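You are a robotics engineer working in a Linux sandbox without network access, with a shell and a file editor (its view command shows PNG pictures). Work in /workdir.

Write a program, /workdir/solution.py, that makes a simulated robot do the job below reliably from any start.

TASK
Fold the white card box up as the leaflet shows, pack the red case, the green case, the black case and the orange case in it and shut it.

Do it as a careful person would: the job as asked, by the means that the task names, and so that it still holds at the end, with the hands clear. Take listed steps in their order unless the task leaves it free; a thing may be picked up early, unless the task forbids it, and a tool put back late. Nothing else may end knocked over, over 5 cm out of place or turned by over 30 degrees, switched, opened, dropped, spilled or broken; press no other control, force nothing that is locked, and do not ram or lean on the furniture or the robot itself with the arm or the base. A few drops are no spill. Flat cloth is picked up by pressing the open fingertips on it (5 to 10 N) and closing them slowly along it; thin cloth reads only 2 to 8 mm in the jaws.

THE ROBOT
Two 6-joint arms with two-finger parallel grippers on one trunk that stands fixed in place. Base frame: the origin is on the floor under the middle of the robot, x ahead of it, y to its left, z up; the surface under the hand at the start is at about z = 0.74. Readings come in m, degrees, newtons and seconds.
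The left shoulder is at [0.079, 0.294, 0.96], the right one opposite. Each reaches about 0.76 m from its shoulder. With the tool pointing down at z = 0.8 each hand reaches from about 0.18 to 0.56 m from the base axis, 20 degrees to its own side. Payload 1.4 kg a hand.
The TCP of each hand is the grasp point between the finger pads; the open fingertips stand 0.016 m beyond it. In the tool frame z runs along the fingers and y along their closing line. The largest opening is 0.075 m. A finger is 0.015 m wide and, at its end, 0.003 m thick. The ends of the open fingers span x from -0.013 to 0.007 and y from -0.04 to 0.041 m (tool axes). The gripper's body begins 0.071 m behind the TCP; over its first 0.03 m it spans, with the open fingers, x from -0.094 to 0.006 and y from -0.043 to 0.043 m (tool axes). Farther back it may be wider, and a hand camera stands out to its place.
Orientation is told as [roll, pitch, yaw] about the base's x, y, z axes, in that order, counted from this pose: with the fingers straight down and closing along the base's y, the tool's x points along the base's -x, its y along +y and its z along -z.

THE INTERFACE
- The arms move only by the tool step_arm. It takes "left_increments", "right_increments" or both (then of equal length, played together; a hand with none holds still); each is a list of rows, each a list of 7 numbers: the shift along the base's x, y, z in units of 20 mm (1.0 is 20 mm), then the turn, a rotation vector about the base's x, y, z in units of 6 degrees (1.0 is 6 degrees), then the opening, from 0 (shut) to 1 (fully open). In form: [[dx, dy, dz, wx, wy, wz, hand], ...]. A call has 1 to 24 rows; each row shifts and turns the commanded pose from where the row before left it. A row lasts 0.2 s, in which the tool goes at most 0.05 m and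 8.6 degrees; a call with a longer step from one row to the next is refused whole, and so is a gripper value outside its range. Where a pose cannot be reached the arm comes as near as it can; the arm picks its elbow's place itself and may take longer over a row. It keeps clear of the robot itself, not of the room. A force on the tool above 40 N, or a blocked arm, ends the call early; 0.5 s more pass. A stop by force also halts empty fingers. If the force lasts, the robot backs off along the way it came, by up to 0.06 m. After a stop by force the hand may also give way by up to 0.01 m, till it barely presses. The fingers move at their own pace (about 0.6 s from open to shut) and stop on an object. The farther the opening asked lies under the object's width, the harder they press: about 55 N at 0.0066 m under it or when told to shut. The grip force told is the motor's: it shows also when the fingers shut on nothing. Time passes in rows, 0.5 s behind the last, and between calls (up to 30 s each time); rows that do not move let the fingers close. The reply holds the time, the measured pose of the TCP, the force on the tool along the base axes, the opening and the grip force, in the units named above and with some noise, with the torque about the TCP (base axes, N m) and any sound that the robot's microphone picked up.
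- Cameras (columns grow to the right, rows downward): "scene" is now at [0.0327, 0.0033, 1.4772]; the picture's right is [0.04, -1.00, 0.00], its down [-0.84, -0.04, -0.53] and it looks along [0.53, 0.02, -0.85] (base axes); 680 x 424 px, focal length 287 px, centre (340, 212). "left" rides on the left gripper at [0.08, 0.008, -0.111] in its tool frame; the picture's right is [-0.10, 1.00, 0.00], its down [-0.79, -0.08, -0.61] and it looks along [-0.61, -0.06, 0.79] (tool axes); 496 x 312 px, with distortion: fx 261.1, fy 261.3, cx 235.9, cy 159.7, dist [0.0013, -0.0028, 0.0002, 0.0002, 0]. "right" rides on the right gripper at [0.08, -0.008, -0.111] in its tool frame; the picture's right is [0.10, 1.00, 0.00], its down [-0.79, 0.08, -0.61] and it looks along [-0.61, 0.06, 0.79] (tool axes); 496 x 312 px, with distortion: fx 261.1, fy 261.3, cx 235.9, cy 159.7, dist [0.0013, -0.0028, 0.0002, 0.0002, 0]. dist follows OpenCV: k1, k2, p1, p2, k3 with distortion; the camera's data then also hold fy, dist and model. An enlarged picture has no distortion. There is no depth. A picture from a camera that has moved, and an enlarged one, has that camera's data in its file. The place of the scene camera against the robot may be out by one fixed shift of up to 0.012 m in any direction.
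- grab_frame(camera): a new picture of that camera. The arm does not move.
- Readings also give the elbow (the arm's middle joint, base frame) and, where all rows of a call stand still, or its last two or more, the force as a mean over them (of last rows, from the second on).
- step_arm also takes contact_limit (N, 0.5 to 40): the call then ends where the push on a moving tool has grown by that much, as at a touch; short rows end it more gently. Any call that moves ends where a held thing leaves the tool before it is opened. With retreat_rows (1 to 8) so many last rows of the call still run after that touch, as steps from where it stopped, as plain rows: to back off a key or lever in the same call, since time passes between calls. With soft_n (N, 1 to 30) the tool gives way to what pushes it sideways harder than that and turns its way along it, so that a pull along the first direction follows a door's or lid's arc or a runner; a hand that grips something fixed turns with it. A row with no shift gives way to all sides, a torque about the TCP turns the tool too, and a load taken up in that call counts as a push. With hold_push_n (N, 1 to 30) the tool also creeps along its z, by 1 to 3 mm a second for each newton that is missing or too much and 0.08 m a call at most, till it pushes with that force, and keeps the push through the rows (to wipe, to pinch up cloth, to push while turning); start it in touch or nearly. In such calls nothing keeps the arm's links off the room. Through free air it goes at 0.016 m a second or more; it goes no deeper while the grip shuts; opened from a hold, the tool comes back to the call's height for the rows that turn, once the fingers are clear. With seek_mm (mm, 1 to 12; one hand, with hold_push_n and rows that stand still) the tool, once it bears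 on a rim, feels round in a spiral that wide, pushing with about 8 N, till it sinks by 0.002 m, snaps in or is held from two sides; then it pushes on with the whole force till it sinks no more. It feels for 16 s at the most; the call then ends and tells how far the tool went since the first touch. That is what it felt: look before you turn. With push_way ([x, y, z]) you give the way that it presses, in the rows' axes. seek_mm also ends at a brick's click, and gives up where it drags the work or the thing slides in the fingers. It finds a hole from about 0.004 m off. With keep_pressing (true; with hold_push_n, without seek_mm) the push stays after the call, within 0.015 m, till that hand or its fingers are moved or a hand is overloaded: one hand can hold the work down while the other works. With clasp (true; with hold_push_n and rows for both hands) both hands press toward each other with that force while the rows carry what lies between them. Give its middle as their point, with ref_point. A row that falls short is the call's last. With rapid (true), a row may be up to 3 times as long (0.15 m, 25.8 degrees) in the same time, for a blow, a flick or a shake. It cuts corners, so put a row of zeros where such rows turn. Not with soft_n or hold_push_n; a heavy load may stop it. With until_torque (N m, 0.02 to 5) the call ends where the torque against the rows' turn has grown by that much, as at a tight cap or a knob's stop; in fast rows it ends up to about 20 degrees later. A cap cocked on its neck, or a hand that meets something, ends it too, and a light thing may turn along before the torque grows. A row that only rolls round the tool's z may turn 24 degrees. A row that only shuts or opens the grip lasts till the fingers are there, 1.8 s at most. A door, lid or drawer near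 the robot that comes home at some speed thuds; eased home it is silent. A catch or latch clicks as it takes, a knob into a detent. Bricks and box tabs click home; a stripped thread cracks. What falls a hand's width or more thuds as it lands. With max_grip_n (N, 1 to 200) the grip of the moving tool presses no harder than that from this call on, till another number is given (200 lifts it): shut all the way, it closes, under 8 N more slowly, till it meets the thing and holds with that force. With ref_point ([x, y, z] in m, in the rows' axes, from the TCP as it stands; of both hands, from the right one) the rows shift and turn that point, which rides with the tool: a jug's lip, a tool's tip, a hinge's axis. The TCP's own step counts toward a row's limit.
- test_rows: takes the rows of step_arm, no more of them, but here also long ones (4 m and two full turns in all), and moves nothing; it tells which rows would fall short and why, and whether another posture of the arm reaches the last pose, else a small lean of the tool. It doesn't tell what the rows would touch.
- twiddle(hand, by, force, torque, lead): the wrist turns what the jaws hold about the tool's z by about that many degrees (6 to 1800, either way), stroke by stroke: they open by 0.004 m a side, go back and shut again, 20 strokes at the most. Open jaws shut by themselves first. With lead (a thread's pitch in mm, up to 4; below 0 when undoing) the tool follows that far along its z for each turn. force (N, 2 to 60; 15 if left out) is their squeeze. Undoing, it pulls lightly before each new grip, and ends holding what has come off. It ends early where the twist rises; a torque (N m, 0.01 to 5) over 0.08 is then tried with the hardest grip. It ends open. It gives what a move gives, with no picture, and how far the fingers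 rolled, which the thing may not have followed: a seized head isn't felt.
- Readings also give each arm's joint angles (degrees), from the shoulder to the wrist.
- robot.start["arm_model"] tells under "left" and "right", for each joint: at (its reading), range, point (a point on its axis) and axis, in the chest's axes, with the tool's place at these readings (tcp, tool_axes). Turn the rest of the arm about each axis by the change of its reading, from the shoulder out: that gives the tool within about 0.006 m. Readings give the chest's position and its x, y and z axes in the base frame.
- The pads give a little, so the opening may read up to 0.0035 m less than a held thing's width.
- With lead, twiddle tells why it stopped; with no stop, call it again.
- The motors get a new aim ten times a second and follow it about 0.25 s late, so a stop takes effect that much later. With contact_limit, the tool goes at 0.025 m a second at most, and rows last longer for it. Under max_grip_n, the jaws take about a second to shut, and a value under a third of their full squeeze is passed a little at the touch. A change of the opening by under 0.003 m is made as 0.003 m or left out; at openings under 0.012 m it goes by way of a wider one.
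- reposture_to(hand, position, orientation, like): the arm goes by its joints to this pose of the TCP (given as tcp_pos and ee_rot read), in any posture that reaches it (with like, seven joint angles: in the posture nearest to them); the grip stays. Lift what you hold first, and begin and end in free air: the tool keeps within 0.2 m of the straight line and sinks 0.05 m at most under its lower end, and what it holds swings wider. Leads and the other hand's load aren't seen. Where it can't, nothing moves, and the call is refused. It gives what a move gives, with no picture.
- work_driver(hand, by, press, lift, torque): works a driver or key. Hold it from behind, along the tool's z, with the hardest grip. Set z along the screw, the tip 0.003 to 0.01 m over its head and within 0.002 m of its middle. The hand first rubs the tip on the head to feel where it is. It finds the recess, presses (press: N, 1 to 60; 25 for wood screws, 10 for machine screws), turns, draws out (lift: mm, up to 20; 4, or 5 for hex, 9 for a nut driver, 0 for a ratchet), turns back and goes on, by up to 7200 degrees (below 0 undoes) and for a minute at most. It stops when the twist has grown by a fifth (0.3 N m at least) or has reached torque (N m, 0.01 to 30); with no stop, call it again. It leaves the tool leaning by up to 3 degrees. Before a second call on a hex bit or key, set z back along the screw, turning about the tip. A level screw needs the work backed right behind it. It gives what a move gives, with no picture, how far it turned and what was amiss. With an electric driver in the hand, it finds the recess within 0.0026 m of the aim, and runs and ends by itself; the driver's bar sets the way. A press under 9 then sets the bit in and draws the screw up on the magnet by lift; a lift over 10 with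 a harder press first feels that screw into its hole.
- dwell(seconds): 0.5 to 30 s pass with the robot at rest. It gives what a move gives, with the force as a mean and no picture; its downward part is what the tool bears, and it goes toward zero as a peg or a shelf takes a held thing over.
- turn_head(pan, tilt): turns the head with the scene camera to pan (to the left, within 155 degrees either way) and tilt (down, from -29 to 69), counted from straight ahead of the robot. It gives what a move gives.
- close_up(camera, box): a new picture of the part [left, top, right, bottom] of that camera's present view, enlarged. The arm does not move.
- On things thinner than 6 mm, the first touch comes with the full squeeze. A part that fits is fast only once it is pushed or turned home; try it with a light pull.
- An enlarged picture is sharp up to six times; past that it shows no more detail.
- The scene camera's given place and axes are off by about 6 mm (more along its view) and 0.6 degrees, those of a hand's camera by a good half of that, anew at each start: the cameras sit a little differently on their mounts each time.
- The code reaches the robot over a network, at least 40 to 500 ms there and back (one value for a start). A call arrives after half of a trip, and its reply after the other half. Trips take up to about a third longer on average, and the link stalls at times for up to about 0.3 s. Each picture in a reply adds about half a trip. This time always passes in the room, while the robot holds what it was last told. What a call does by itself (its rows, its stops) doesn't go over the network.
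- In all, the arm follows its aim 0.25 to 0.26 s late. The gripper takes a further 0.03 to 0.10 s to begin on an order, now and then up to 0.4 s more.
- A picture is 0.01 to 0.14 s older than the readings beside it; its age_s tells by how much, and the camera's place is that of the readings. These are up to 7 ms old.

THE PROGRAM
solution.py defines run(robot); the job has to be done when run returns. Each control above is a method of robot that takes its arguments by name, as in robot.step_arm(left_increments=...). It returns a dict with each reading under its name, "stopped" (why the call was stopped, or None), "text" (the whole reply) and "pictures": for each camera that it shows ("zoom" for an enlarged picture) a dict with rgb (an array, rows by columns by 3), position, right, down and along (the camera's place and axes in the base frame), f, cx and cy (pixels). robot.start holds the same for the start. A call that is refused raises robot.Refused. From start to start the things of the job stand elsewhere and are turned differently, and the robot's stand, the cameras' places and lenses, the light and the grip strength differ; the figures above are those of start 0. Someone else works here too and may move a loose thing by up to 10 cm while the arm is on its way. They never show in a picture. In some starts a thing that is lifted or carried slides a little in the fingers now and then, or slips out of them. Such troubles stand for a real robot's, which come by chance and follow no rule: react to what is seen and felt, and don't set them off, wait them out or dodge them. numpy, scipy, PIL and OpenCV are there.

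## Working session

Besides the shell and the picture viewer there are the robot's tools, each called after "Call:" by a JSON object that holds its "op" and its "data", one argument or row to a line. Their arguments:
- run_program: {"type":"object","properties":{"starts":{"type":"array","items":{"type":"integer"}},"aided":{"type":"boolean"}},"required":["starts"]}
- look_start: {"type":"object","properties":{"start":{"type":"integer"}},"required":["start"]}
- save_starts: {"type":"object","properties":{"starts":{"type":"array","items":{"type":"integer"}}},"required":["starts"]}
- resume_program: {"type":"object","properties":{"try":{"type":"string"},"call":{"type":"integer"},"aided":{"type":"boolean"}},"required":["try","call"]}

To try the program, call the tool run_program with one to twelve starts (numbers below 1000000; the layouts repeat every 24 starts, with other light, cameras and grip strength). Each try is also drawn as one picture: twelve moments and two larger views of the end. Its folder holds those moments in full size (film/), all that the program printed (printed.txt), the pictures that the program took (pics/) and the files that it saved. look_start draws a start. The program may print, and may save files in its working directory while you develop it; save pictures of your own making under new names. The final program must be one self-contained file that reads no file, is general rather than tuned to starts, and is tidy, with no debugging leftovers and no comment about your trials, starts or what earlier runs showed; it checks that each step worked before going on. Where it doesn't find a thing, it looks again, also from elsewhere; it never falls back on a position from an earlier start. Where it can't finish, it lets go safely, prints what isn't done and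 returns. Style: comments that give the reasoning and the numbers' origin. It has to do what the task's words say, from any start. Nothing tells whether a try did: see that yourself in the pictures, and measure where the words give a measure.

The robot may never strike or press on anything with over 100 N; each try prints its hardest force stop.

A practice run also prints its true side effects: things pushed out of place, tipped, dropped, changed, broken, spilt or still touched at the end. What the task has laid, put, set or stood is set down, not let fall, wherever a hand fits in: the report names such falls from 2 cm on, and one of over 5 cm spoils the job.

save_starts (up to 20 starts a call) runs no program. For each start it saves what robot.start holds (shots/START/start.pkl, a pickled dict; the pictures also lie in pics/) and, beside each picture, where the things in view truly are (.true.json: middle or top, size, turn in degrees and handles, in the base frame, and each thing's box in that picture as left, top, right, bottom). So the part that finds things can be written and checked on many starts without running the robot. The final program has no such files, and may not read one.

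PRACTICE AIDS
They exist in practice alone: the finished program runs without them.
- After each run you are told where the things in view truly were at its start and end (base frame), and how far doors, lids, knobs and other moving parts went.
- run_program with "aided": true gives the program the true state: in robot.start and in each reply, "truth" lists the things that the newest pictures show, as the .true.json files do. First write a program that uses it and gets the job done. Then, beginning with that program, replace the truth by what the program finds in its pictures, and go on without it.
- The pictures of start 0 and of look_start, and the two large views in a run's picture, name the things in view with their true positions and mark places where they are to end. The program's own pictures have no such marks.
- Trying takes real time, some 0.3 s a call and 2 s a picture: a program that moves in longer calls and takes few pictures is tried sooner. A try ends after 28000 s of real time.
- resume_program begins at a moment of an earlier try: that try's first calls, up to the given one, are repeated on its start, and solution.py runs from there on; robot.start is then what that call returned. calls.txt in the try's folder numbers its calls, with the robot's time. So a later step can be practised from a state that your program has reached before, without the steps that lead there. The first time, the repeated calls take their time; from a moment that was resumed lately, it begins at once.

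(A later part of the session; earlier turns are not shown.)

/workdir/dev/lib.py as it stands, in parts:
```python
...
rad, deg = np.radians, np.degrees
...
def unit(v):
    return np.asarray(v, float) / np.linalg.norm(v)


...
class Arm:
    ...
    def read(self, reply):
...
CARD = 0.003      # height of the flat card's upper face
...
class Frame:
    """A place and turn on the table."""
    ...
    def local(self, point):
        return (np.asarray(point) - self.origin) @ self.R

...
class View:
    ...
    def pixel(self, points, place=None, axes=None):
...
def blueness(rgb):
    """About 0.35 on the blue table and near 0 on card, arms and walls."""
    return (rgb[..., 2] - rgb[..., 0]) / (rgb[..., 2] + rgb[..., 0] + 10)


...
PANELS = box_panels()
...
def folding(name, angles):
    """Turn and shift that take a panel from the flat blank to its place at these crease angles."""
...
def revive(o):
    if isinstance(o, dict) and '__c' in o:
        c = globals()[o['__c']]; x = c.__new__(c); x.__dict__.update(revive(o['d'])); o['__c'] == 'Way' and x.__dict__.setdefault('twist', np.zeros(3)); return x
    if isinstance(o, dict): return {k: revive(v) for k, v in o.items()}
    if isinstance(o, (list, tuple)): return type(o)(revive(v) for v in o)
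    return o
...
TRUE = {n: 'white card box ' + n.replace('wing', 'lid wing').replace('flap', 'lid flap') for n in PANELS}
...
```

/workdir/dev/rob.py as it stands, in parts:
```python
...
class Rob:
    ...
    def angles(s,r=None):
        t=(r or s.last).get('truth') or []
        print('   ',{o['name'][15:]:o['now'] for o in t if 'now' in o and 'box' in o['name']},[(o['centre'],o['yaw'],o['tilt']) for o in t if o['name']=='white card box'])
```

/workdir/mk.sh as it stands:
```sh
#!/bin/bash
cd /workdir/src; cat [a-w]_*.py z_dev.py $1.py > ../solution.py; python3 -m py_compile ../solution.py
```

View /workdir/pics/m.png

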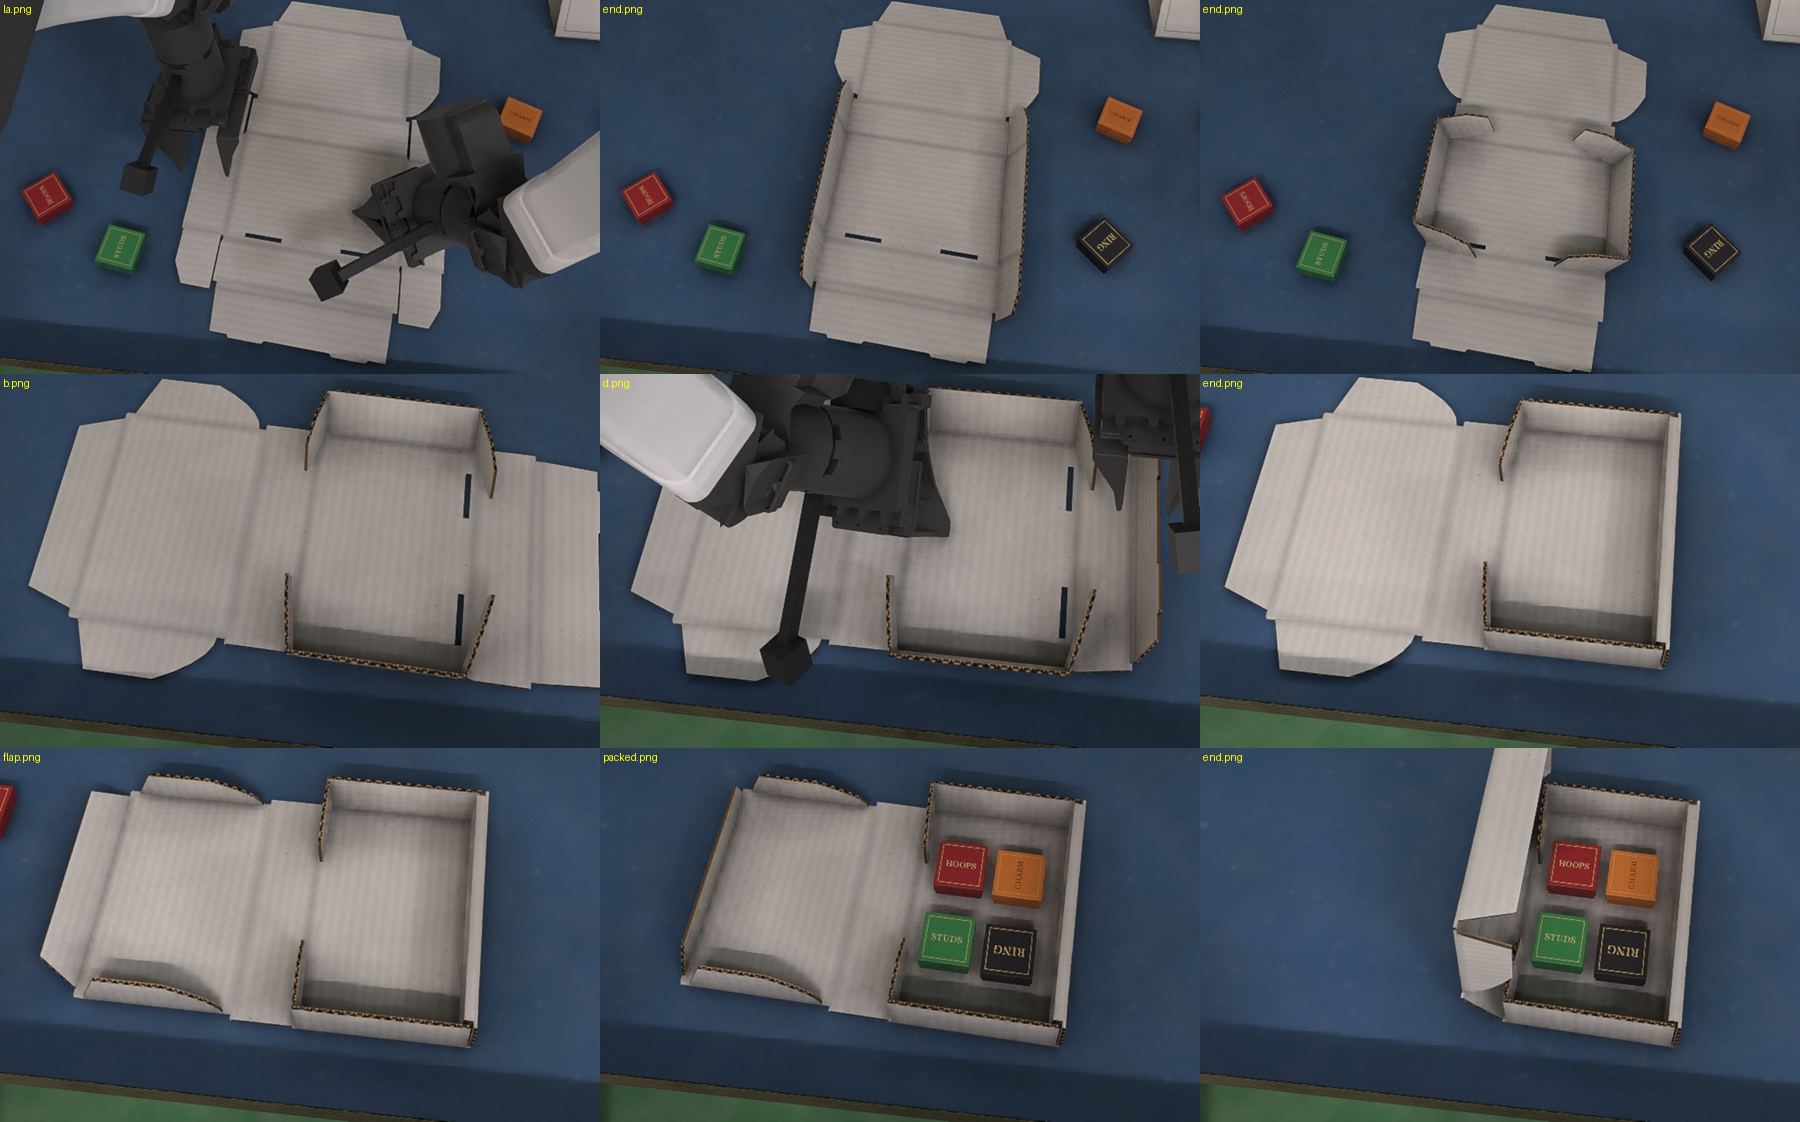

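View /workdir/pics/tops.png

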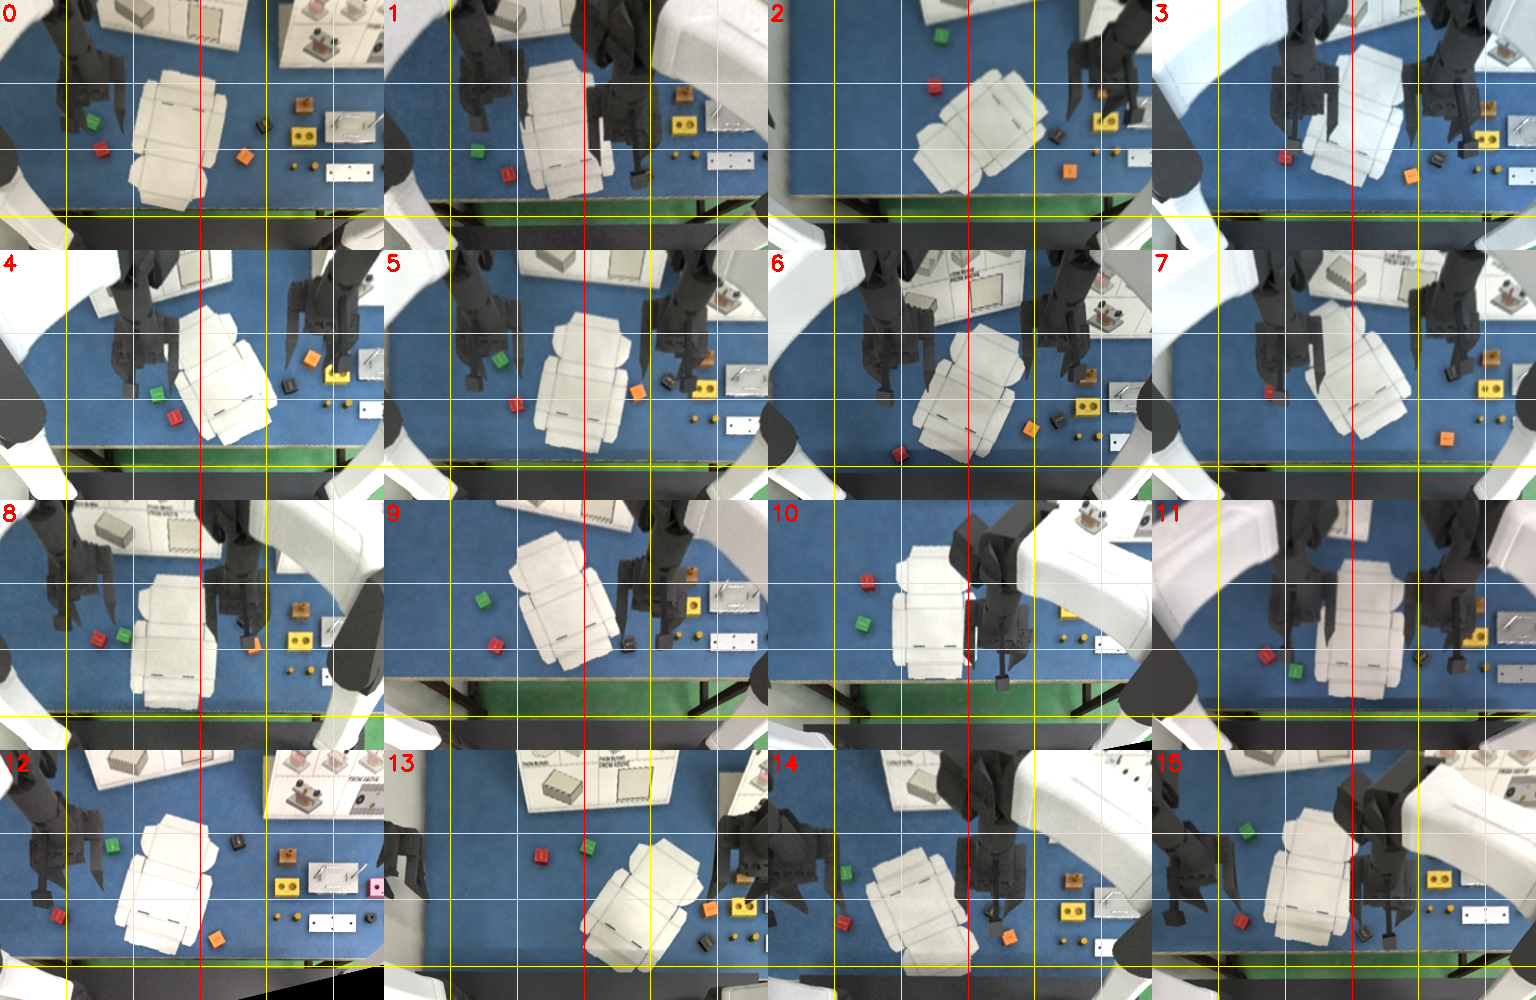

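```bash
cd /workdir; cat > src/e_sight.py <<'EOF'


# ---------------------------------------------------------------- seeing how far the box is folded

def cut_sides(name):
    """For each side of a panel's outline: is it a cut edge, not a crease?"""
    outline = PANELS[name][3]
    creases = [PANELS[n][1:3] for n in PANELS if n != "floor" and name in (n, PANELS[n][0])]
    return [not any(abs((a - middle) @ out) + abs((b - middle) @ out) < 0.001 for middle, out in creases)
            for a, b in zip(outline, np.roll(outline, -1, 0))]


def facets(name):
    """Corners, outward normal and kind (1 white face, 2 brown cut edge) of each facet of a flat panel."""
    outline, up = PANELS[name][3], np.array([0, 0, CARD / 2])
    out = [(outline + s * up, s * unit(up), 1) for s in (1, -1)]
    for a, b, cut in zip(outline, np.roll(outline, -1, 0), cut_sides(name)):
        normal = unit(np.cross(b - a, up))
        out.append((np.array([a + up, b + up, b - up, a - up]), normal * np.sign(normal @ (a - outline.mean(0))), 1 + cut))
    corners, normals, kinds = zip(*out)
    return np.vstack(corners), np.cumsum([0] + [len(c) for c in corners]), np.array([c.mean(0) for c in corners]), np.array(normals), kinds


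FACETS = {name: facets(name) for name in PANELS}


def draw_box(canvas, eye, to_pixel, box, angles):
    """Paint the facets that face the eye, the lowest first, which is near enough from above."""
    found = []
    for name, (corners, cuts, middles, normals, kinds) in FACETS.items():
        R, t = folding(name, angles)
        middles, uv = middles @ R.T + t, np.round(to_pixel(box(corners @ R.T + t)) * 16).astype(np.int32)
        for i in np.nonzero(((box.local(eye) - middles) * (normals @ R.T)).sum(1) > 0)[0]:
            found.append((middles[i, 2], uv[cuts[i]:cuts[i + 1]], kinds[i]))
    for _, uv, kind in sorted(found, key=lambda facet: facet[0]):
        cv2.fillConvexPoly(canvas, uv, kind, shift=4)
    return canvas


def climb(score, x, steps, scales):
    """Raise a score by changing one number at a time, in ever smaller steps."""
    x, best = np.array(x, float), score(x)
    for scale in scales:
        for i, step in enumerate(steps):
            for change in (scale * step, -scale * step):
                moved = False
                while (value := score(x + change * (np.arange(len(x)) == i))) > best:
                    x[i], best, moved = x[i] + change, value, True
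                if moved:
                    break
    return x, best


class Sight:
    """How well a picture agrees with the box at a place and with its creases at given angles."""

    def __init__(self, view):
        self.view, blue, red = view, blueness(view.smooth), view.smooth[..., 0]
        table = np.median(blue[blue > 0.2])
        card = np.median(blue[red > np.percentile(red, 85)])
        self.table = np.clip((blue - card) / (table - card) * 3 - 1, 0, 1)
        bright = np.clip(red / np.median(red[blue > 0.2]) - 1.3, 0, 1)
        kernel = cv2.getStructuringElement(cv2.MORPH_ELLIPSE, (11, 11))
        brown = cv2.morphologyEx(cv2.GaussianBlur(np.maximum(card - blue, 0), (0, 0), 1), cv2.MORPH_TOPHAT, kernel)
        self.brown = np.clip(brown / 0.1, 0, 1.5)
        self.white = bright * (1 - self.table) * np.clip(1.5 - abs(blue - card) / 0.1, 0, 1)
        self.gain = np.stack([0 * red, self.white - self.table, 4 * self.brown - self.table]).reshape(3, -1).astype(np.float32)

    def drawing(self, box, angles):
        return draw_box(np.zeros(self.table.shape, np.uint8), self.view.place, lambda p: self.view.pixel(p) - 0.5, box, angles)

    def score(self, box, angles):
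        kinds = self.drawing(box, angles).ravel()
        return float(self.gain[1] @ (kinds == 1) + self.gain[2] @ (kinds == 2))

    def fit(self, box, angles, free, unknown=()):
        """Place and angles that agree best. A crease that doesn't show keeps its expected angle."""
        def score(x):
            return self.score(Frame(*x[:3]), {**angles, **dict(zip(free, x[3:]))}) - 1.5 * abs(x[3:] - expected).sum()

        expected = np.array([angles.get(name, 0) for name in free], float)
        x = np.r_[box.x, box.y, box.yaw, expected]
        x[:3] = climb(lambda pose: score(np.r_[pose, expected]), x[:3], [0.001, 0.001, 0.008], (8, 4, 2, 1))[0]
        for name in unknown:
            i = 3 + free.index(name)
            x[i] = max(np.arange(0, 126, 4), key=lambda a: score(np.r_[x[:i], a, x[i + 1:]]))
        x, _ = climb(score, x, [0.001, 0.001, 0.008] + [2] * len(free), (2, 1, 0.5, 0.25))
        return Frame(*x[:3]), {**angles, **dict(zip(free, x[3:]))}
EOF
./mk.sh x0; cp solution.py dev/lib.py
cat > dev/t_sight.py <<'EOF'
import sys; sys.path.insert(0,'/workdir/dev')
from lib import *
import time
def load(f):
    d = revive(pickle.load(open(f,'rb'))); return d
ims=[]
for f in ['027_start11/end','030_start11/end','031_start11/b','048_start11/end','080_start11/flap','063_start11/packed','065_start11/end','083_start11/end']:
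    d=load(f'/workdir/runs/{f}.pkl'); s=Sight(d['view'])
    t0=time.time(); sc=s.score(d['box'],d['angles']); print(f, sc, time.time()-t0)
    k=s.drawing(d['box'],d['angles'])
    a=np.dstack([s.brown/1.5,s.white*.6,s.table*.6]); 
    b=d['view'].rgb.copy(); e=cv2.morphologyEx(k,cv2.MORPH_GRADIENT,np.ones((2,2),np.uint8))>0; b[e]=(255,0,0)
    ims.append(np.hstack([(a*255).astype(np.uint8),b]))
Image.fromarray(np.vstack([np.hstack(ims[i:i+2]) for i in (0,2,4,6)])).resize((2040,1272)).save('/workdir/pics/m.png')
EOF
python3 dev/t_sight.py
```

```text
027_start11/end 80052.359375 0.002495288848876953
030_start11/end 81950.59375 0.002198457717895508
031_start11/b 173780.28125 0.002158641815185547
048_start11/end 135330.421875 0.002221345901489258
080_start11/flap 124477.3828125 0.0022246837615966797
063_start11/packed 87307.2890625 0.0021772384643554688
065_start11/end -860.57421875 0.002150297164916992
083_start11/end 50695.5546875 0.002087116241455078
```

View /workdir/pics/m.png

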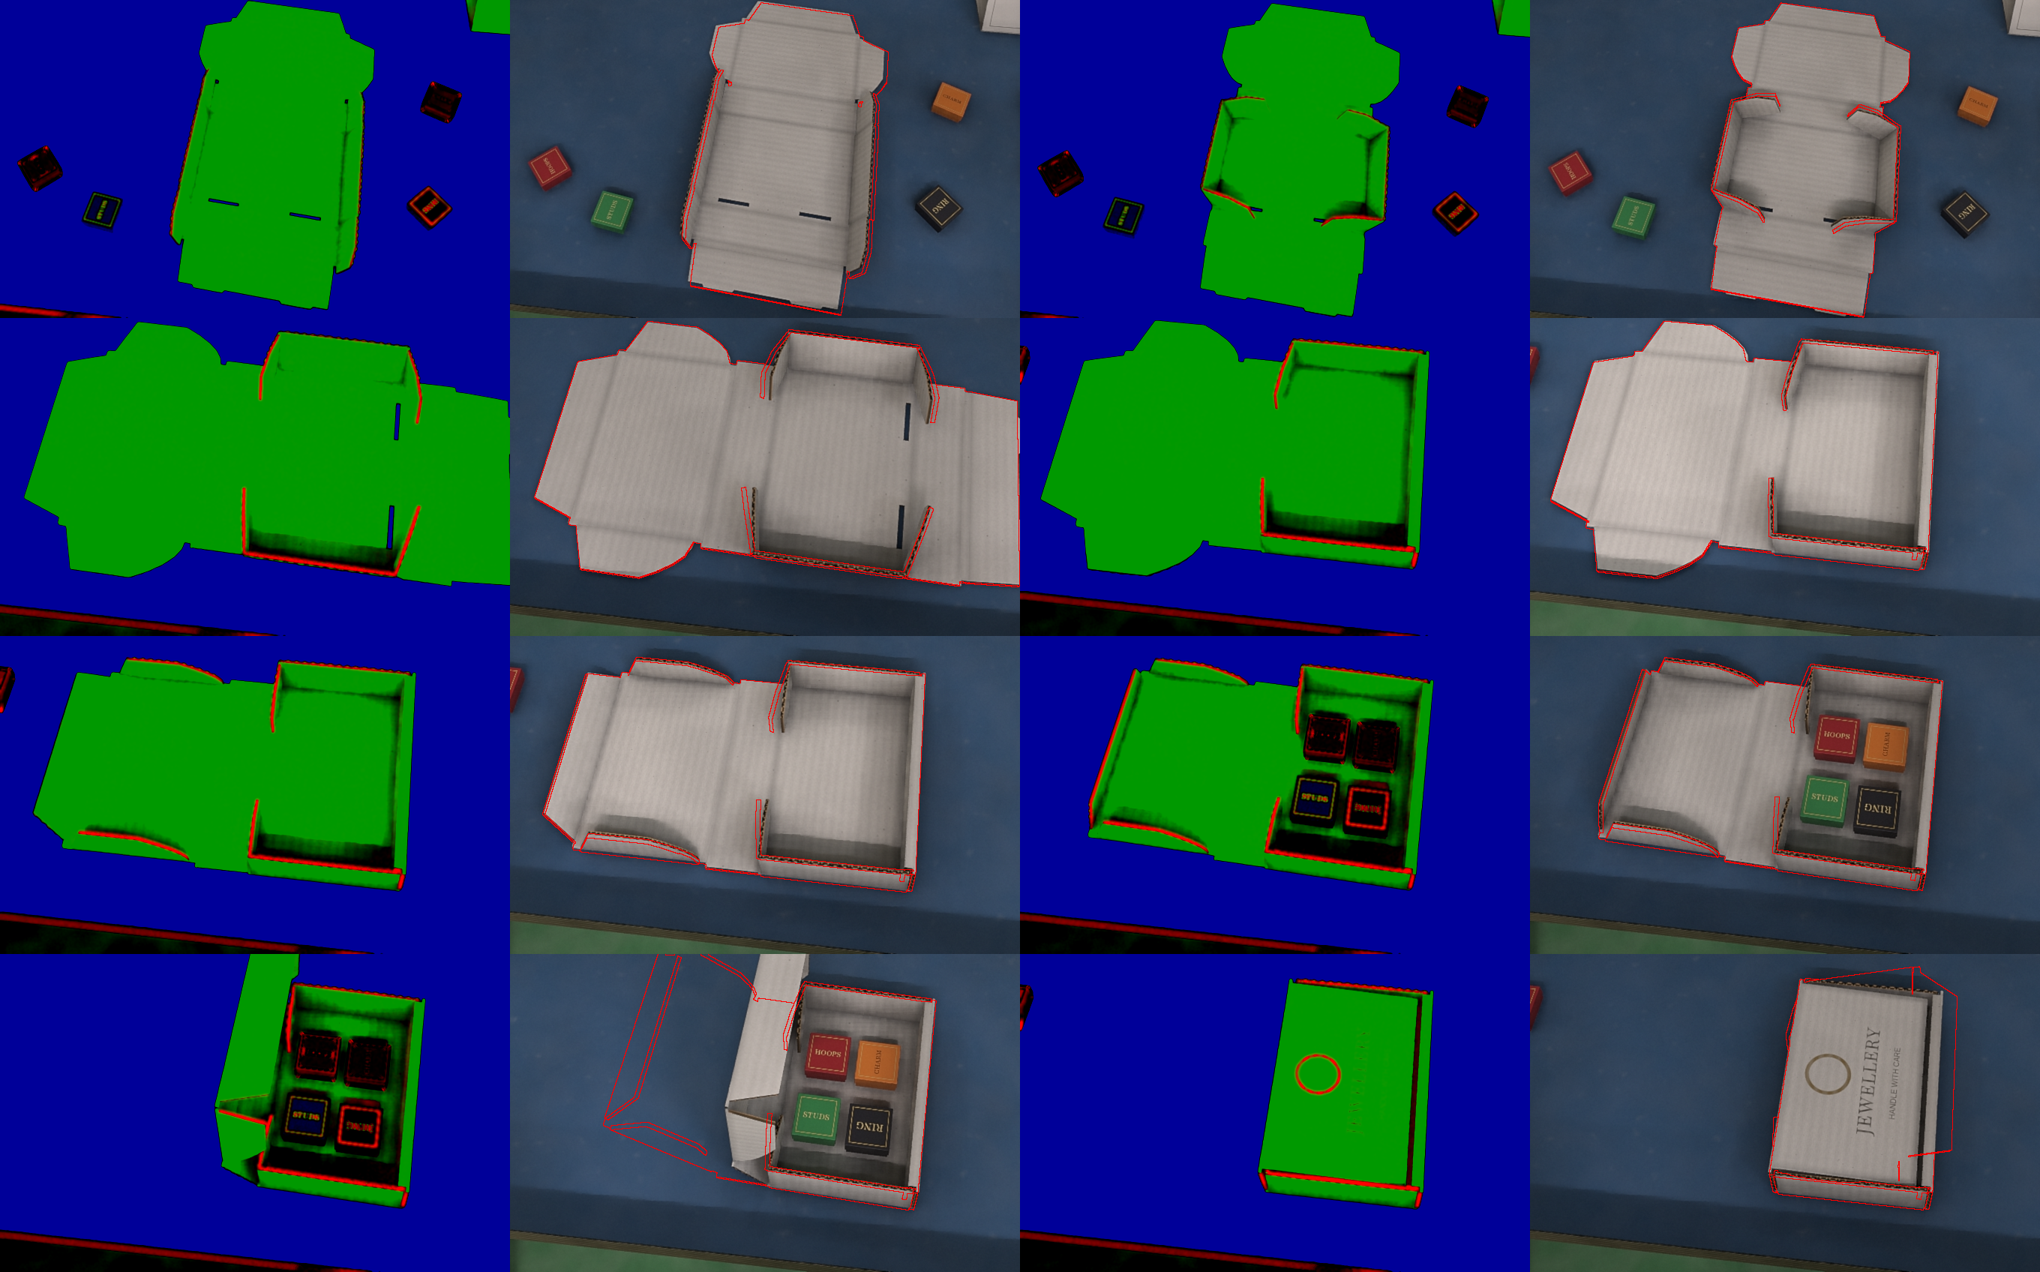

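```bash
cd /workdir; cat > dev/t_sight2.py <<'EOF'
import sys; sys.path.insert(0,'/workdir/dev')
from lib import *
import time
rng=np.random.default_rng(0)
sh=lambda n: ''.join(w[0] for w in n.split()) if ' ' in n else n
for f in ['027_start11/end','028_start11/end','030_start11/end','031_start11/b','035_start11/flap','035_start11/wall top','036_start11/end','040_start11/end','047_start11/end','048_start11/end','049_start11/flap','056_start11/flap','061_start11/right back ear','072_start11/flap','075_start11/flap','078_start11/flap','080_start11/flap','063_start11/packed','083_start11/end']:
    d=revive(pickle.load(open(f'/workdir/runs/{f}.pkl','rb'))); s=Sight(d['view'])
    T={n:o['now'] for n in PANELS for o in d['truth'] if o['name']==TRUE[n] and 'now' in o}
    ang={**d['angles'],**T}
    if f.startswith('083'): ang.update({'flap':83,'left wing':91,'right wing':91,'left back ear':90,'right back ear':90})
    locked=ang.get('inner wall',0)>70
    free=[n for n in PANELS if n!='floor' and ang.get(n,0)>5 and not (locked and n in ('front wall','wall top','inner wall','left front ear','right front ear'))]
    a0={n:a+(rng.uniform(-8,8) if n in free else 0) for n,a in ang.items()}
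    b=d['box']; b0=Frame(b.x+rng.uniform(-.01,.01),b.y+rng.uniform(-.01,.01),b.yaw+rng.uniform(-.05,.05))
    t0=time.time(); B,A=s.fit(b0,a0,free,[n for n in free if ('ear' in n or 'wing' in n or n=='flap') and not f.startswith('083')])
    print(f[:3],f[12:18], round(time.time()-t0,1), np.array([(B.x-b.x)*1000,(B.y-b.y)*1000,deg(B.yaw-b.yaw)]).round(1), ' '.join(f"{sh(n)}={A[n]:.0f}/{T.get(n,-1):.0f}" for n in free))
EOF
python3 dev/t_sight2.py
```

```text
027 end 0.1 [ 3.6  4.8 -0. ] ls=78/75 rs=67/68
028 end 0.4 [0.1 0.4 0.2] ls=76/75 lfe=18/18 lbe=80/-1 rs=69/69 rfe=76/73 rbe=80/81
030 end 0.4 [-0.4 -0.5 -0.3] ls=74/-1 lfe=77/-1 lbe=80/-1 rs=70/-1 rfe=80/-1 rbe=79/-1
031 b 0.4 [-1.  -1.  -0.1] ls=76/-1 lfe=76/-1 lbe=81/-1 rs=68/-1 rfe=79/-1 rbe=80/-1
035 flap 0.4 [ 3.4 -1.1  0.9] flap=8/6 ls=71/-1 lfe=76/-1 lbe=80/-1 rs=74/-1 rfe=77/-1 rbe=80/-1
035 wall t 0.4 [-0.8 -1.  -0. ] flap=8/6 ls=77/-1 lfe=75/-1 lbe=80/-1 rs=68/-1 rfe=78/-1 rbe=80/-1
036 end 0.5 [-2.4 -1.9 -0.2] fw=29/-1 wt=33/-1 iw=5/-1 flap=14/6 ls=74/-1 lfe=76/-1 lbe=80/-1 rs=66/-1 rfe=79/-1 rbe=79/-1
040 end 0.5 [3.  1.4 1. ] fw=43/-1 wt=43/-1 iw=10/-1 flap=-2/6 ls=74/-1 lfe=75/-1 lbe=84/-1 rs=74/-1 rfe=74/-1 rbe=84/-1
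047 end 0.5 [ 0.8 -0.4  0.2] fw=53/-1 wt=76/-1 iw=24/-1 flap=8/6 ls=79/-1 lfe=82/-1 lbe=80/-1 rs=79/-1 rfe=78/-1 rbe=80/-1
048 end 0.3 [-2.8 -1.  -0.9] flap=12/6 ls=95/-1 lbe=82/-1 rs=85/-1 rbe=80/-1
049 flap 0.3 [ 0.6 -0.7 -0.1] flap=10/6 ls=90/-1 lbe=81/80 rs=90/-1 rbe=80/-1
056 flap 0.4 [-4.1 -0.7 -0.3] flap=96/96 ls=96/-1 lbe=81/-1 lw=50/45 rs=84/-1 rbe=80/-1 rw=95/-1
061 right  0.4 [ 3.2 -0.2  1.9] flap=96/96 ls=87/-1 lbe=90/-1 lw=68/65 rs=93/-1 rbe=96/-1 rw=96/-1
072 flap 0.5 [ 3.5 -0.7  1.2] flap=48/51 ls=87/-1 lbe=88/-1 lw=11/12 rs=93/-1 rbe=92/-1 rw=96/-1
075 flap 0.5 [ 0.6 -1.1  0.6] flap=50/52 ls=90/-1 lbe=89/-1 lw=16/14 rs=89/-1 rbe=91/-1 rw=95/-1
078 flap 0.5 [-0.5 -1.9 -0.3] flap=58/61 ls=92/-1 lbe=88/-1 lw=56/56 rs=88/-1 rbe=88/-1 rw=97/-1
080 flap 0.5 [ 4.3 -0.6  0.6] flap=40/46 ls=85/-1 lbe=88/-1 lw=92/92 rs=95/-1 rbe=91/-1 rw=98/94
063 packed 0.6 [ 1.9  1.5 -1. ] flap=100/96 ls=88/-1 lbe=97/-1 lw=90/92 rs=92/-1 rbe=96/-1 rw=104/-1
083 end 0.3 [-4.1  4.7 -0.1] bw=96/-1 lid=66/-1 flap=77/-1 ls=97/-1 lbe=90/-1 lw=94/-1 rs=97/-1 rbe=94/-1 rw=91/-1
```

```bash
cd /workdir; python3 - <<'EOF'
import re
s=open('src/e_sight.py').read()
i=s.index('class Sight:')
s=s[:i]+'''class Sight:
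    """A picture sorted into table, white card and brown cut edges, and the box that explains it."""

    def __init__(self, view):
        self.view, blue, red = view, blueness(view.smooth), view.smooth[..., 0]
        table = np.median(blue[blue > 0.2])
        card = np.median(blue[red > np.percentile(red, 85)])
        self.table = np.clip((blue - card) / (table - card) * 3 - 1, 0, 1) * (view.smooth[..., 2] > view.smooth[..., 1])
        bright = np.clip(red / np.median(red[blue > 0.2]) - 1.3, 0, 1)
        kernel = cv2.getStructuringElement(cv2.MORPH_ELLIPSE, (11, 11))
        brown = cv2.morphologyEx(cv2.GaussianBlur(np.maximum(card - blue, 0), (0, 0), 1), cv2.MORPH_TOPHAT, kernel)
        self.brown = np.clip(brown / 0.1, 0, 1)
        self.white = bright * (1 - self.table) * np.clip(1.5 - abs(blue - card) / 0.1, 0, 1)

    def drawing(self, box, angles):
        return draw_box(np.zeros(self.table.shape, np.uint8), self.view.place, lambda p: self.view.pixel(p) - 0.5, box, angles)

    def score(self, box, angles):
        kinds = self.drawing(box, angles)
        return float((self.white - self.table)[kinds == 1].sum() + (4 * self.brown - self.table)[kinds == 2].sum())

    def refine(self, box, angles, free, blurs):
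        """Gauss-Newton steps on the blurred difference; a crease that doesn't show keeps its angle."""
        known = np.clip(self.table + self.white + self.brown, 0, 1)

        def difference(x, blur):
            kinds = self.drawing(Frame(*x[:3]), {**angles, **dict(zip(free, x[3:]))})
            layers = np.dstack([known * ((kinds == 0) - self.table), 1.5 * ((kinds == 2) - self.brown)]).astype(np.float32)
            return cv2.GaussianBlur(cv2.resize(layers, None, fx=0.5, fy=0.5, interpolation=cv2.INTER_AREA), (0, 0), blur).ravel()

        x = np.r_[box.x, box.y, box.yaw, [angles.get(name, 0) for name in free]]
        for blur in blurs:
            steps = np.diag(np.r_[0.001, 0.001, 0.008, np.full(len(free), 2.0)]) * blur * 0.7
            J = np.array([difference(x + d, blur) - difference(x - d, blur) for d in steps]) / 2
            x = x - np.clip(np.linalg.solve(J @ J.T + 0.3 * np.eye(len(x)), J @ difference(x, blur)), -3, 3) @ steps
        return Frame(*x[:3]), {**angles, **dict(zip(free, x[3:]))}

    def fit(self, box, angles, free, unknown=()):
        box, _ = self.refine(box, angles, [], (5, 5, 3))
        for name in unknown:
            angles = max(({**angles, name: a} for a in range(0, 126, 4)), key=lambda guess: self.score(box, guess))
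        return self.refine(box, angles, free, (3, 3, 2, 2, 1, 1, 1))
'''
i=s.index('def climb'); k=s.index('class Sight')
s=s[:i]+s[k:]
open('src/e_sight.py','w').write(s)
EOF
./mk.sh x0; cp solution.py dev/lib.py; python3 dev/t_sight2.py; python3 - <<'EOF'
import sys; sys.path.insert(0,'/workdir/dev')
from lib import *
d=revive(pickle.load(open('/workdir/runs/080_start11/flap.pkl','rb')))
for o in d['truth']: print(o)
EOF
```

```text
027 end 0.4 [3.2 3.7 0.2] ls=76/75 rs=69/68
028 end 0.8 [ 0.1 -0.2  0.3] ls=76/75 lfe=18/18 lbe=79/-1 rs=71/69 rfe=76/73 rbe=79/81
030 end 0.8 [-0.6 -0.1 -0.3] ls=75/-1 lfe=77/-1 lbe=80/-1 rs=70/-1 rfe=81/-1 rbe=79/-1
031 b 0.8 [ 0.1 -0.7  0.1] ls=75/-1 lfe=75/-1 lbe=81/-1 rs=70/-1 rfe=78/-1 rbe=80/-1
035 flap 1.0 [ 0.3 -1.2  0.1] flap=10/6 ls=75/-1 lfe=75/-1 lbe=80/-1 rs=70/-1 rfe=78/-1 rbe=80/-1
035 wall t 1.0 [ 0.7 -1.   0.3] flap=12/6 ls=75/-1 lfe=76/-1 lbe=80/-1 rs=71/-1 rfe=78/-1 rbe=80/-1
036 end 1.1 [-0.3 -1.   0. ] fw=24/-1 wt=44/-1 iw=-0/-1 flap=8/6 ls=72/-1 lfe=75/-1 lbe=82/-1 rs=70/-1 rfe=78/-1 rbe=80/-1
040 end 1.1 [ 0.5 -0.9  0.3] fw=54/-1 wt=48/-1 iw=5/-1 flap=9/6 ls=77/-1 lfe=78/-1 lbe=81/-1 rs=71/-1 rfe=78/-1 rbe=80/-1
047 end 1.1 [ 0.5 -0.5  0.1] fw=52/-1 wt=75/-1 iw=43/-1 flap=11/6 ls=79/-1 lfe=91/-1 lbe=81/-1 rs=78/-1 rfe=57/-1 rbe=80/-1
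048 end 0.8 [ 0.6 -1.2 -0.1] flap=10/6 ls=90/-1 lbe=81/-1 rs=90/-1 rbe=80/-1
049 flap 0.7 [ 0.7 -0.8 -0.1] flap=9/6 ls=90/-1 lbe=81/80 rs=90/-1 rbe=80/-1
056 flap 1.0 [ 0.4 -0.5  0.6] flap=96/96 ls=90/-1 lbe=81/-1 lw=46/45 rs=90/-1 rbe=80/-1 rw=99/-1
061 right  1.0 [ 0.7 -0.6  0.6] flap=96/96 ls=90/-1 lbe=92/-1 lw=66/65 rs=90/-1 rbe=94/-1 rw=99/-1
072 flap 1.0 [ 1.2 -1.6  0.2] flap=44/51 ls=90/-1 lbe=89/-1 lw=5/12 rs=90/-1 rbe=90/-1 rw=98/-1
075 flap 1.0 [ 0.8 -1.6  0.1] flap=44/52 ls=90/-1 lbe=89/-1 lw=5/14 rs=90/-1 rbe=89/-1 rw=98/-1
078 flap 0.9 [ 1.2 -1.3  0.5] flap=59/61 ls=90/-1 lbe=88/-1 lw=58/56 rs=90/-1 rbe=90/-1 rw=96/-1
080 flap 1.0 [ 0.6 -1.2 -0.3] flap=36/46 ls=90/-1 lbe=88/-1 lw=94/92 rs=90/-1 rbe=90/-1 rw=96/94
063 packed 0.9 [ 0.3 -1.  -0.4] flap=96/96 ls=90/-1 lbe=92/-1 lw=94/92 rs=90/-1 rbe=94/-1 rw=99/-1
083 end 0.7 [ 0.9 -0.8 -0.1] bw=88/-1 lid=93/-1 flap=63/-1 ls=90/-1 lbe=84/-1 lw=93/-1 rs=92/-1 rbe=83/-1 rw=85/-1
{'name': 'white card box', 'centre': [0.357, 0.028, 0.742], 'size': [0.173, 0.123, 0.003], 'yaw': 0.0, 'tilt': 0, 'foot_top_z': [0.74, 0.743]}
{'name': 'red case', 'centre': [0.408, 0.354, 0.749], 'size': [0.038, 0.038, 0.018], 'yaw': -1.0, 'tilt': 0, 'foot_top_z': [0.74, 0.758]}
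{'name': 'white card box inside', 'top': [0.357, 0.03, 0.743], 'size': [0.146, 0.086], 'yaw': 0.0}
{'name': 'green case', 'centre': [0.329, 0.357, 0.749], 'size': [0.038, 0.038, 0.018], 'yaw': -1.0, 'tilt': 0, 'foot_top_z': [0.74, 0.758]}
{'name': 'black case', 'centre': [0.269, -0.268, 0.749], 'size': [0.038, 0.038, 0.018], 'yaw': -1.0, 'tilt': 0, 'foot_top_z': [0.74, 0.758]}
{'name': 'orange case', 'centre': [0.516, -0.233, 0.749], 'size': [0.038, 0.038, 0.018], 'yaw': -113.0, 'tilt': 0, 'foot_top_z': [0.74, 0.758]}
{'name': 'stout brass core', 'centre': [0.34, -0.39, 0.751], 'size': [0.02, 0.02, 0.023], 'yaw': -90.0, 'tilt': 0, 'foot_top_z': [0.74, 0.763]}
{'name': 'slim brass core', 'centre': [0.34, -0.33, 0.751], 'size': [0.015, 0.015, 0.023], 'yaw': -90.0, 'tilt': 0, 'foot_top_z': [0.74, 0.763]}
{'name': 'pressure plate', 'centre': [0.325, -0.5, 0.744], 'size': [0.14, 0.052, 0.008], 'yaw': -90.0, 'tilt': 0, 'foot_top_z': [0.74, 0.748]}
{'name': 'white card box lid flap', 'centre': [0.358, 0.258, 0.754], 'handles': [[0.358, 0.265, 0.761]], 'moves': 'turns', 'axis': [1.0, -0.01, 0.0], 'pivot': [0.358, 0.246, 0.742], 'now': 46.1, 'shut_open': [90.0, 0.0]}
{'name': 'yellow mould half', 'centre': [0.43, -0.36, 0.748], 'size': [0.072, 0.05, 0.016], 'yaw': -90.0, 'tilt': 0, 'foot_top_z': [0.74, 0.756]}
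{'name': 'white card box left lid wing', 'centre': [0.276, 0.193, 0.757], 'handles': [[0.277, 0.202, 0.769]], 'moves': 'turns', 'axis': [0.01, 1.0, 0.0], 'pivot': [0.276, 0.19, 0.742], 'now': 92.2, 'shut_open': [90.0, 0.0]}
{'name': 'mould clamp', 'centre': [0.46, -0.5, 0.776], 'size': [0.15, 0.09, 0.072], 'yaw': -90.0, 'tilt': 0, 'foot_top_z': [0.74, 0.812]}
{'name': 'white card box lid', 'centre': [0.358, 0.19, 0.742], 'moves': 'turns', 'axis': [1.0, -0.01, 0.0], 'pivot': [0.357, 0.133, 0.741], 'now': 0.2, 'shut_open': [90.0, 0.0]}
{'name': 'brass sprue bush', 'centre': [0.52, -0.36, 0.762], 'size': [0.016, 0.016, 0.034], 'yaw': -90.0, 'tilt': 0, 'foot_top_z': [0.745, 0.779]}
{'name': 'white card box right lid wing', 'centre': [0.439, 0.192, 0.757], 'handles': [[0.438, 0.201, 0.769]], 'moves': 'turns', 'axis': [-0.01, -1.0, 0.0], 'pivot': [0.44, 0.189, 0.742], 'now': 93.5, 'shut_open': [90.0, 0.0]}
```

```bash
cd /workdir; cat > dev/t_sight3.py <<'EOF'
import sys; sys.path.insert(0,'/workdir/dev')
from lib import *
d=revive(pickle.load(open('/workdir/runs/080_start11/flap.pkl','rb'))); s=Sight(d['view'])
ang=dict(d['angles']); ang.update({'left back ear':88,'right back ear':90})
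B,A=s.fit(d['box'],ang,['left back ear','right back ear','left wing','right wing','flap'])
print(B,d['box'],A)
ims=[]
for a in (A,{**A,'flap':46}):
    k=s.drawing(B,a)
    b=cv2.resize(d['view'].rgb,None,fx=3,fy=3,interpolation=cv2.INTER_NEAREST); k=cv2.resize(k,None,fx=3,fy=3,interpolation=cv2.INTER_NEAREST)
    e=cv2.morphologyEx(k,cv2.MORPH_GRADIENT,np.ones((2,2),np.uint8))>0; b[e]=(255,0,0); ims.append(b)
Image.fromarray(np.hstack([ims[0][60:1100,100:1700],ims[1][60:1100,100:400]])).save('/workdir/pics/m.png')
EOF
python3 dev/t_sight3.py
```

```text
(0.3616, 0.0303, 90.0 deg) (0.3611, 0.0318, 90.3 deg) {'left side': 90, 'left front ear': 90, 'right side': 90, 'right front ear': 90, 'right back ear': np.float64(89.2188128539836), 'front wall': 90, 'wall top': 90, 'inner wall': 90, 'back wall': 0.0, 'left back ear': np.float64(87.63153563819445), 'flap': np.float64(33.68625940779597), 'left wing': np.float64(94.12020354930289), 'lid': 0.2, 'right wing': np.float64(96.62295552267761)}
```

View /workdir/pics/m.png

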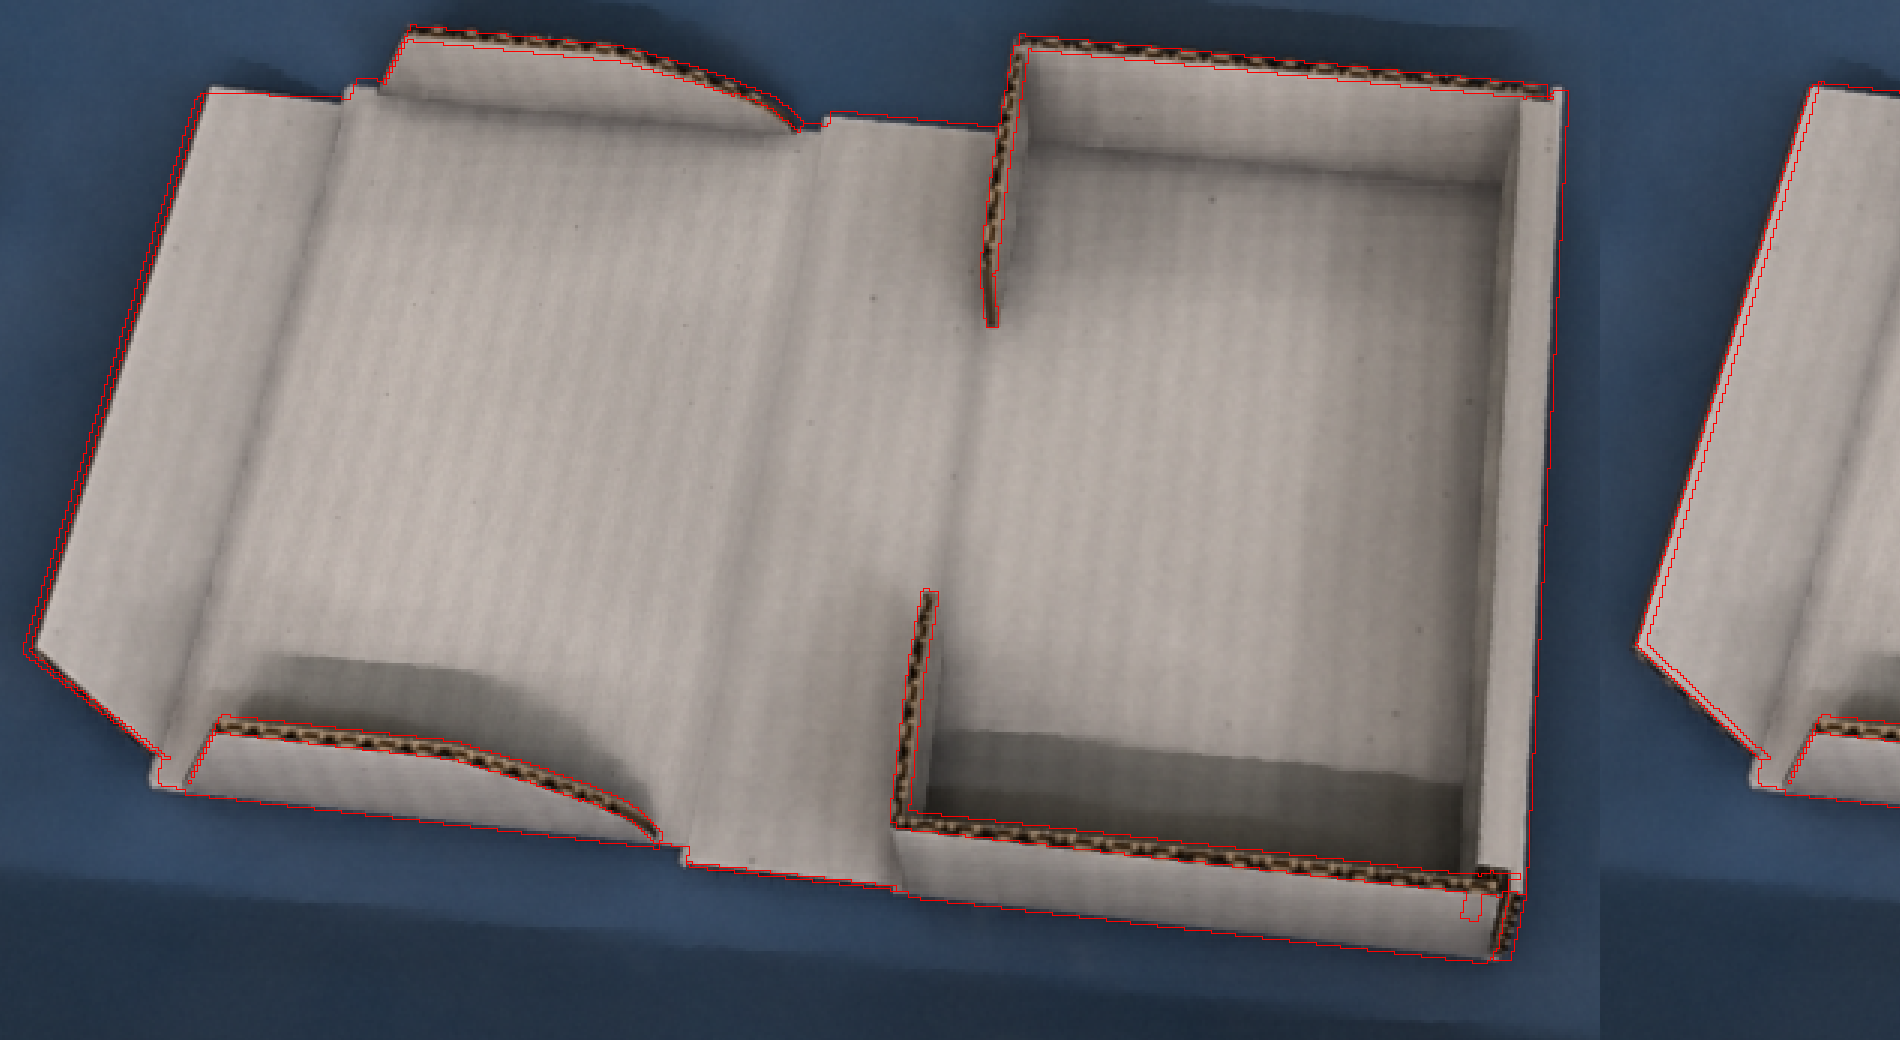

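```bash
cd /workdir; python3 - <<'EOF'
s=open('src/e_sight.py').read()
s=s.replace("""        known = np.clip(self.table + self.white + self.brown, 0, 1)
""","""        known = np.clip(self.table + self.white + self.brown, 0, 1)
        inland = 1.5 * (1 - cv2.dilate(self.table, np.ones((7, 7))))
""").replace("1.5 * ((kinds == 2) - self.brown)","inland * ((kinds == 2) - self.brown)")
open('src/e_sight.py','w').write(s)
EOF
./mk.sh x0; cp solution.py dev/lib.py; python3 dev/t_sight2.py
```

```text
027 end 0.4 [3.2 3.6 0.2] ls=76/75 rs=69/68
028 end 0.9 [-0.1 -0.   0.3] ls=75/75 lfe=18/18 lbe=79/-1 rs=70/69 rfe=76/73 rbe=79/81
030 end 0.9 [-0.8  0.2 -0.3] ls=74/-1 lfe=78/-1 lbe=79/-1 rs=68/-1 rfe=81/-1 rbe=79/-1
031 b 0.9 [ 0.1 -0.7  0.1] ls=75/-1 lfe=75/-1 lbe=81/-1 rs=70/-1 rfe=78/-1 rbe=80/-1
035 flap 1.0 [ 0.3 -1.2  0.1] flap=12/6 ls=75/-1 lfe=76/-1 lbe=80/-1 rs=70/-1 rfe=78/-1 rbe=79/-1
035 wall t 1.0 [ 0.8 -1.   0.3] flap=11/6 ls=75/-1 lfe=76/-1 lbe=80/-1 rs=70/-1 rfe=78/-1 rbe=80/-1
036 end 1.2 [-0.5 -1.  -0.1] fw=26/-1 wt=34/-1 iw=8/-1 flap=9/6 ls=71/-1 lfe=75/-1 lbe=82/-1 rs=69/-1 rfe=78/-1 rbe=80/-1
040 end 1.1 [ 0.2 -1.1  0.2] fw=63/-1 wt=11/-1 iw=15/-1 flap=10/6 ls=77/-1 lfe=78/-1 lbe=81/-1 rs=70/-1 rfe=71/-1 rbe=80/-1
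047 end 1.1 [ 0.5 -0.8  0. ] fw=54/-1 wt=76/-1 iw=45/-1 flap=12/6 ls=79/-1 lfe=91/-1 lbe=80/-1 rs=78/-1 rfe=57/-1 rbe=80/-1
048 end 0.7 [ 0.7 -1.1 -0.1] flap=9/6 ls=90/-1 lbe=81/-1 rs=90/-1 rbe=80/-1
049 flap 0.7 [ 0.8 -0.7 -0.1] flap=9/6 ls=90/-1 lbe=81/80 rs=90/-1 rbe=80/-1
056 flap 0.9 [ 0.5 -0.5  0.6] flap=96/96 ls=90/-1 lbe=81/-1 lw=46/45 rs=90/-1 rbe=80/-1 rw=98/-1
061 right  1.0 [ 0.6 -0.5  0.6] flap=96/96 ls=90/-1 lbe=92/-1 lw=66/65 rs=90/-1 rbe=94/-1 rw=98/-1
072 flap 1.0 [ 1.1 -1.2  0.5] flap=49/51 ls=90/-1 lbe=89/-1 lw=13/12 rs=89/-1 rbe=91/-1 rw=96/-1
075 flap 1.0 [ 0.8 -1.2  0.5] flap=50/52 ls=90/-1 lbe=89/-1 lw=14/14 rs=90/-1 rbe=90/-1 rw=96/-1
078 flap 1.0 [ 1.2 -1.1  0.5] flap=59/61 ls=90/-1 lbe=89/-1 lw=57/56 rs=90/-1 rbe=91/-1 rw=96/-1
080 flap 1.0 [ 0.7 -0.9 -0.2] flap=43/46 ls=90/-1 lbe=89/-1 lw=94/92 rs=90/-1 rbe=90/-1 rw=96/94
063 packed 1.0 [ 0.3 -1.  -0.4] flap=96/96 ls=90/-1 lbe=92/-1 lw=94/92 rs=90/-1 rbe=94/-1 rw=98/-1
083 end 0.8 [ 0.8 -0.3 -0.1] bw=90/-1 lid=98/-1 flap=62/-1 ls=90/-1 lbe=81/-1 lw=93/-1 rs=92/-1 rbe=90/-1 rw=88/-1
```

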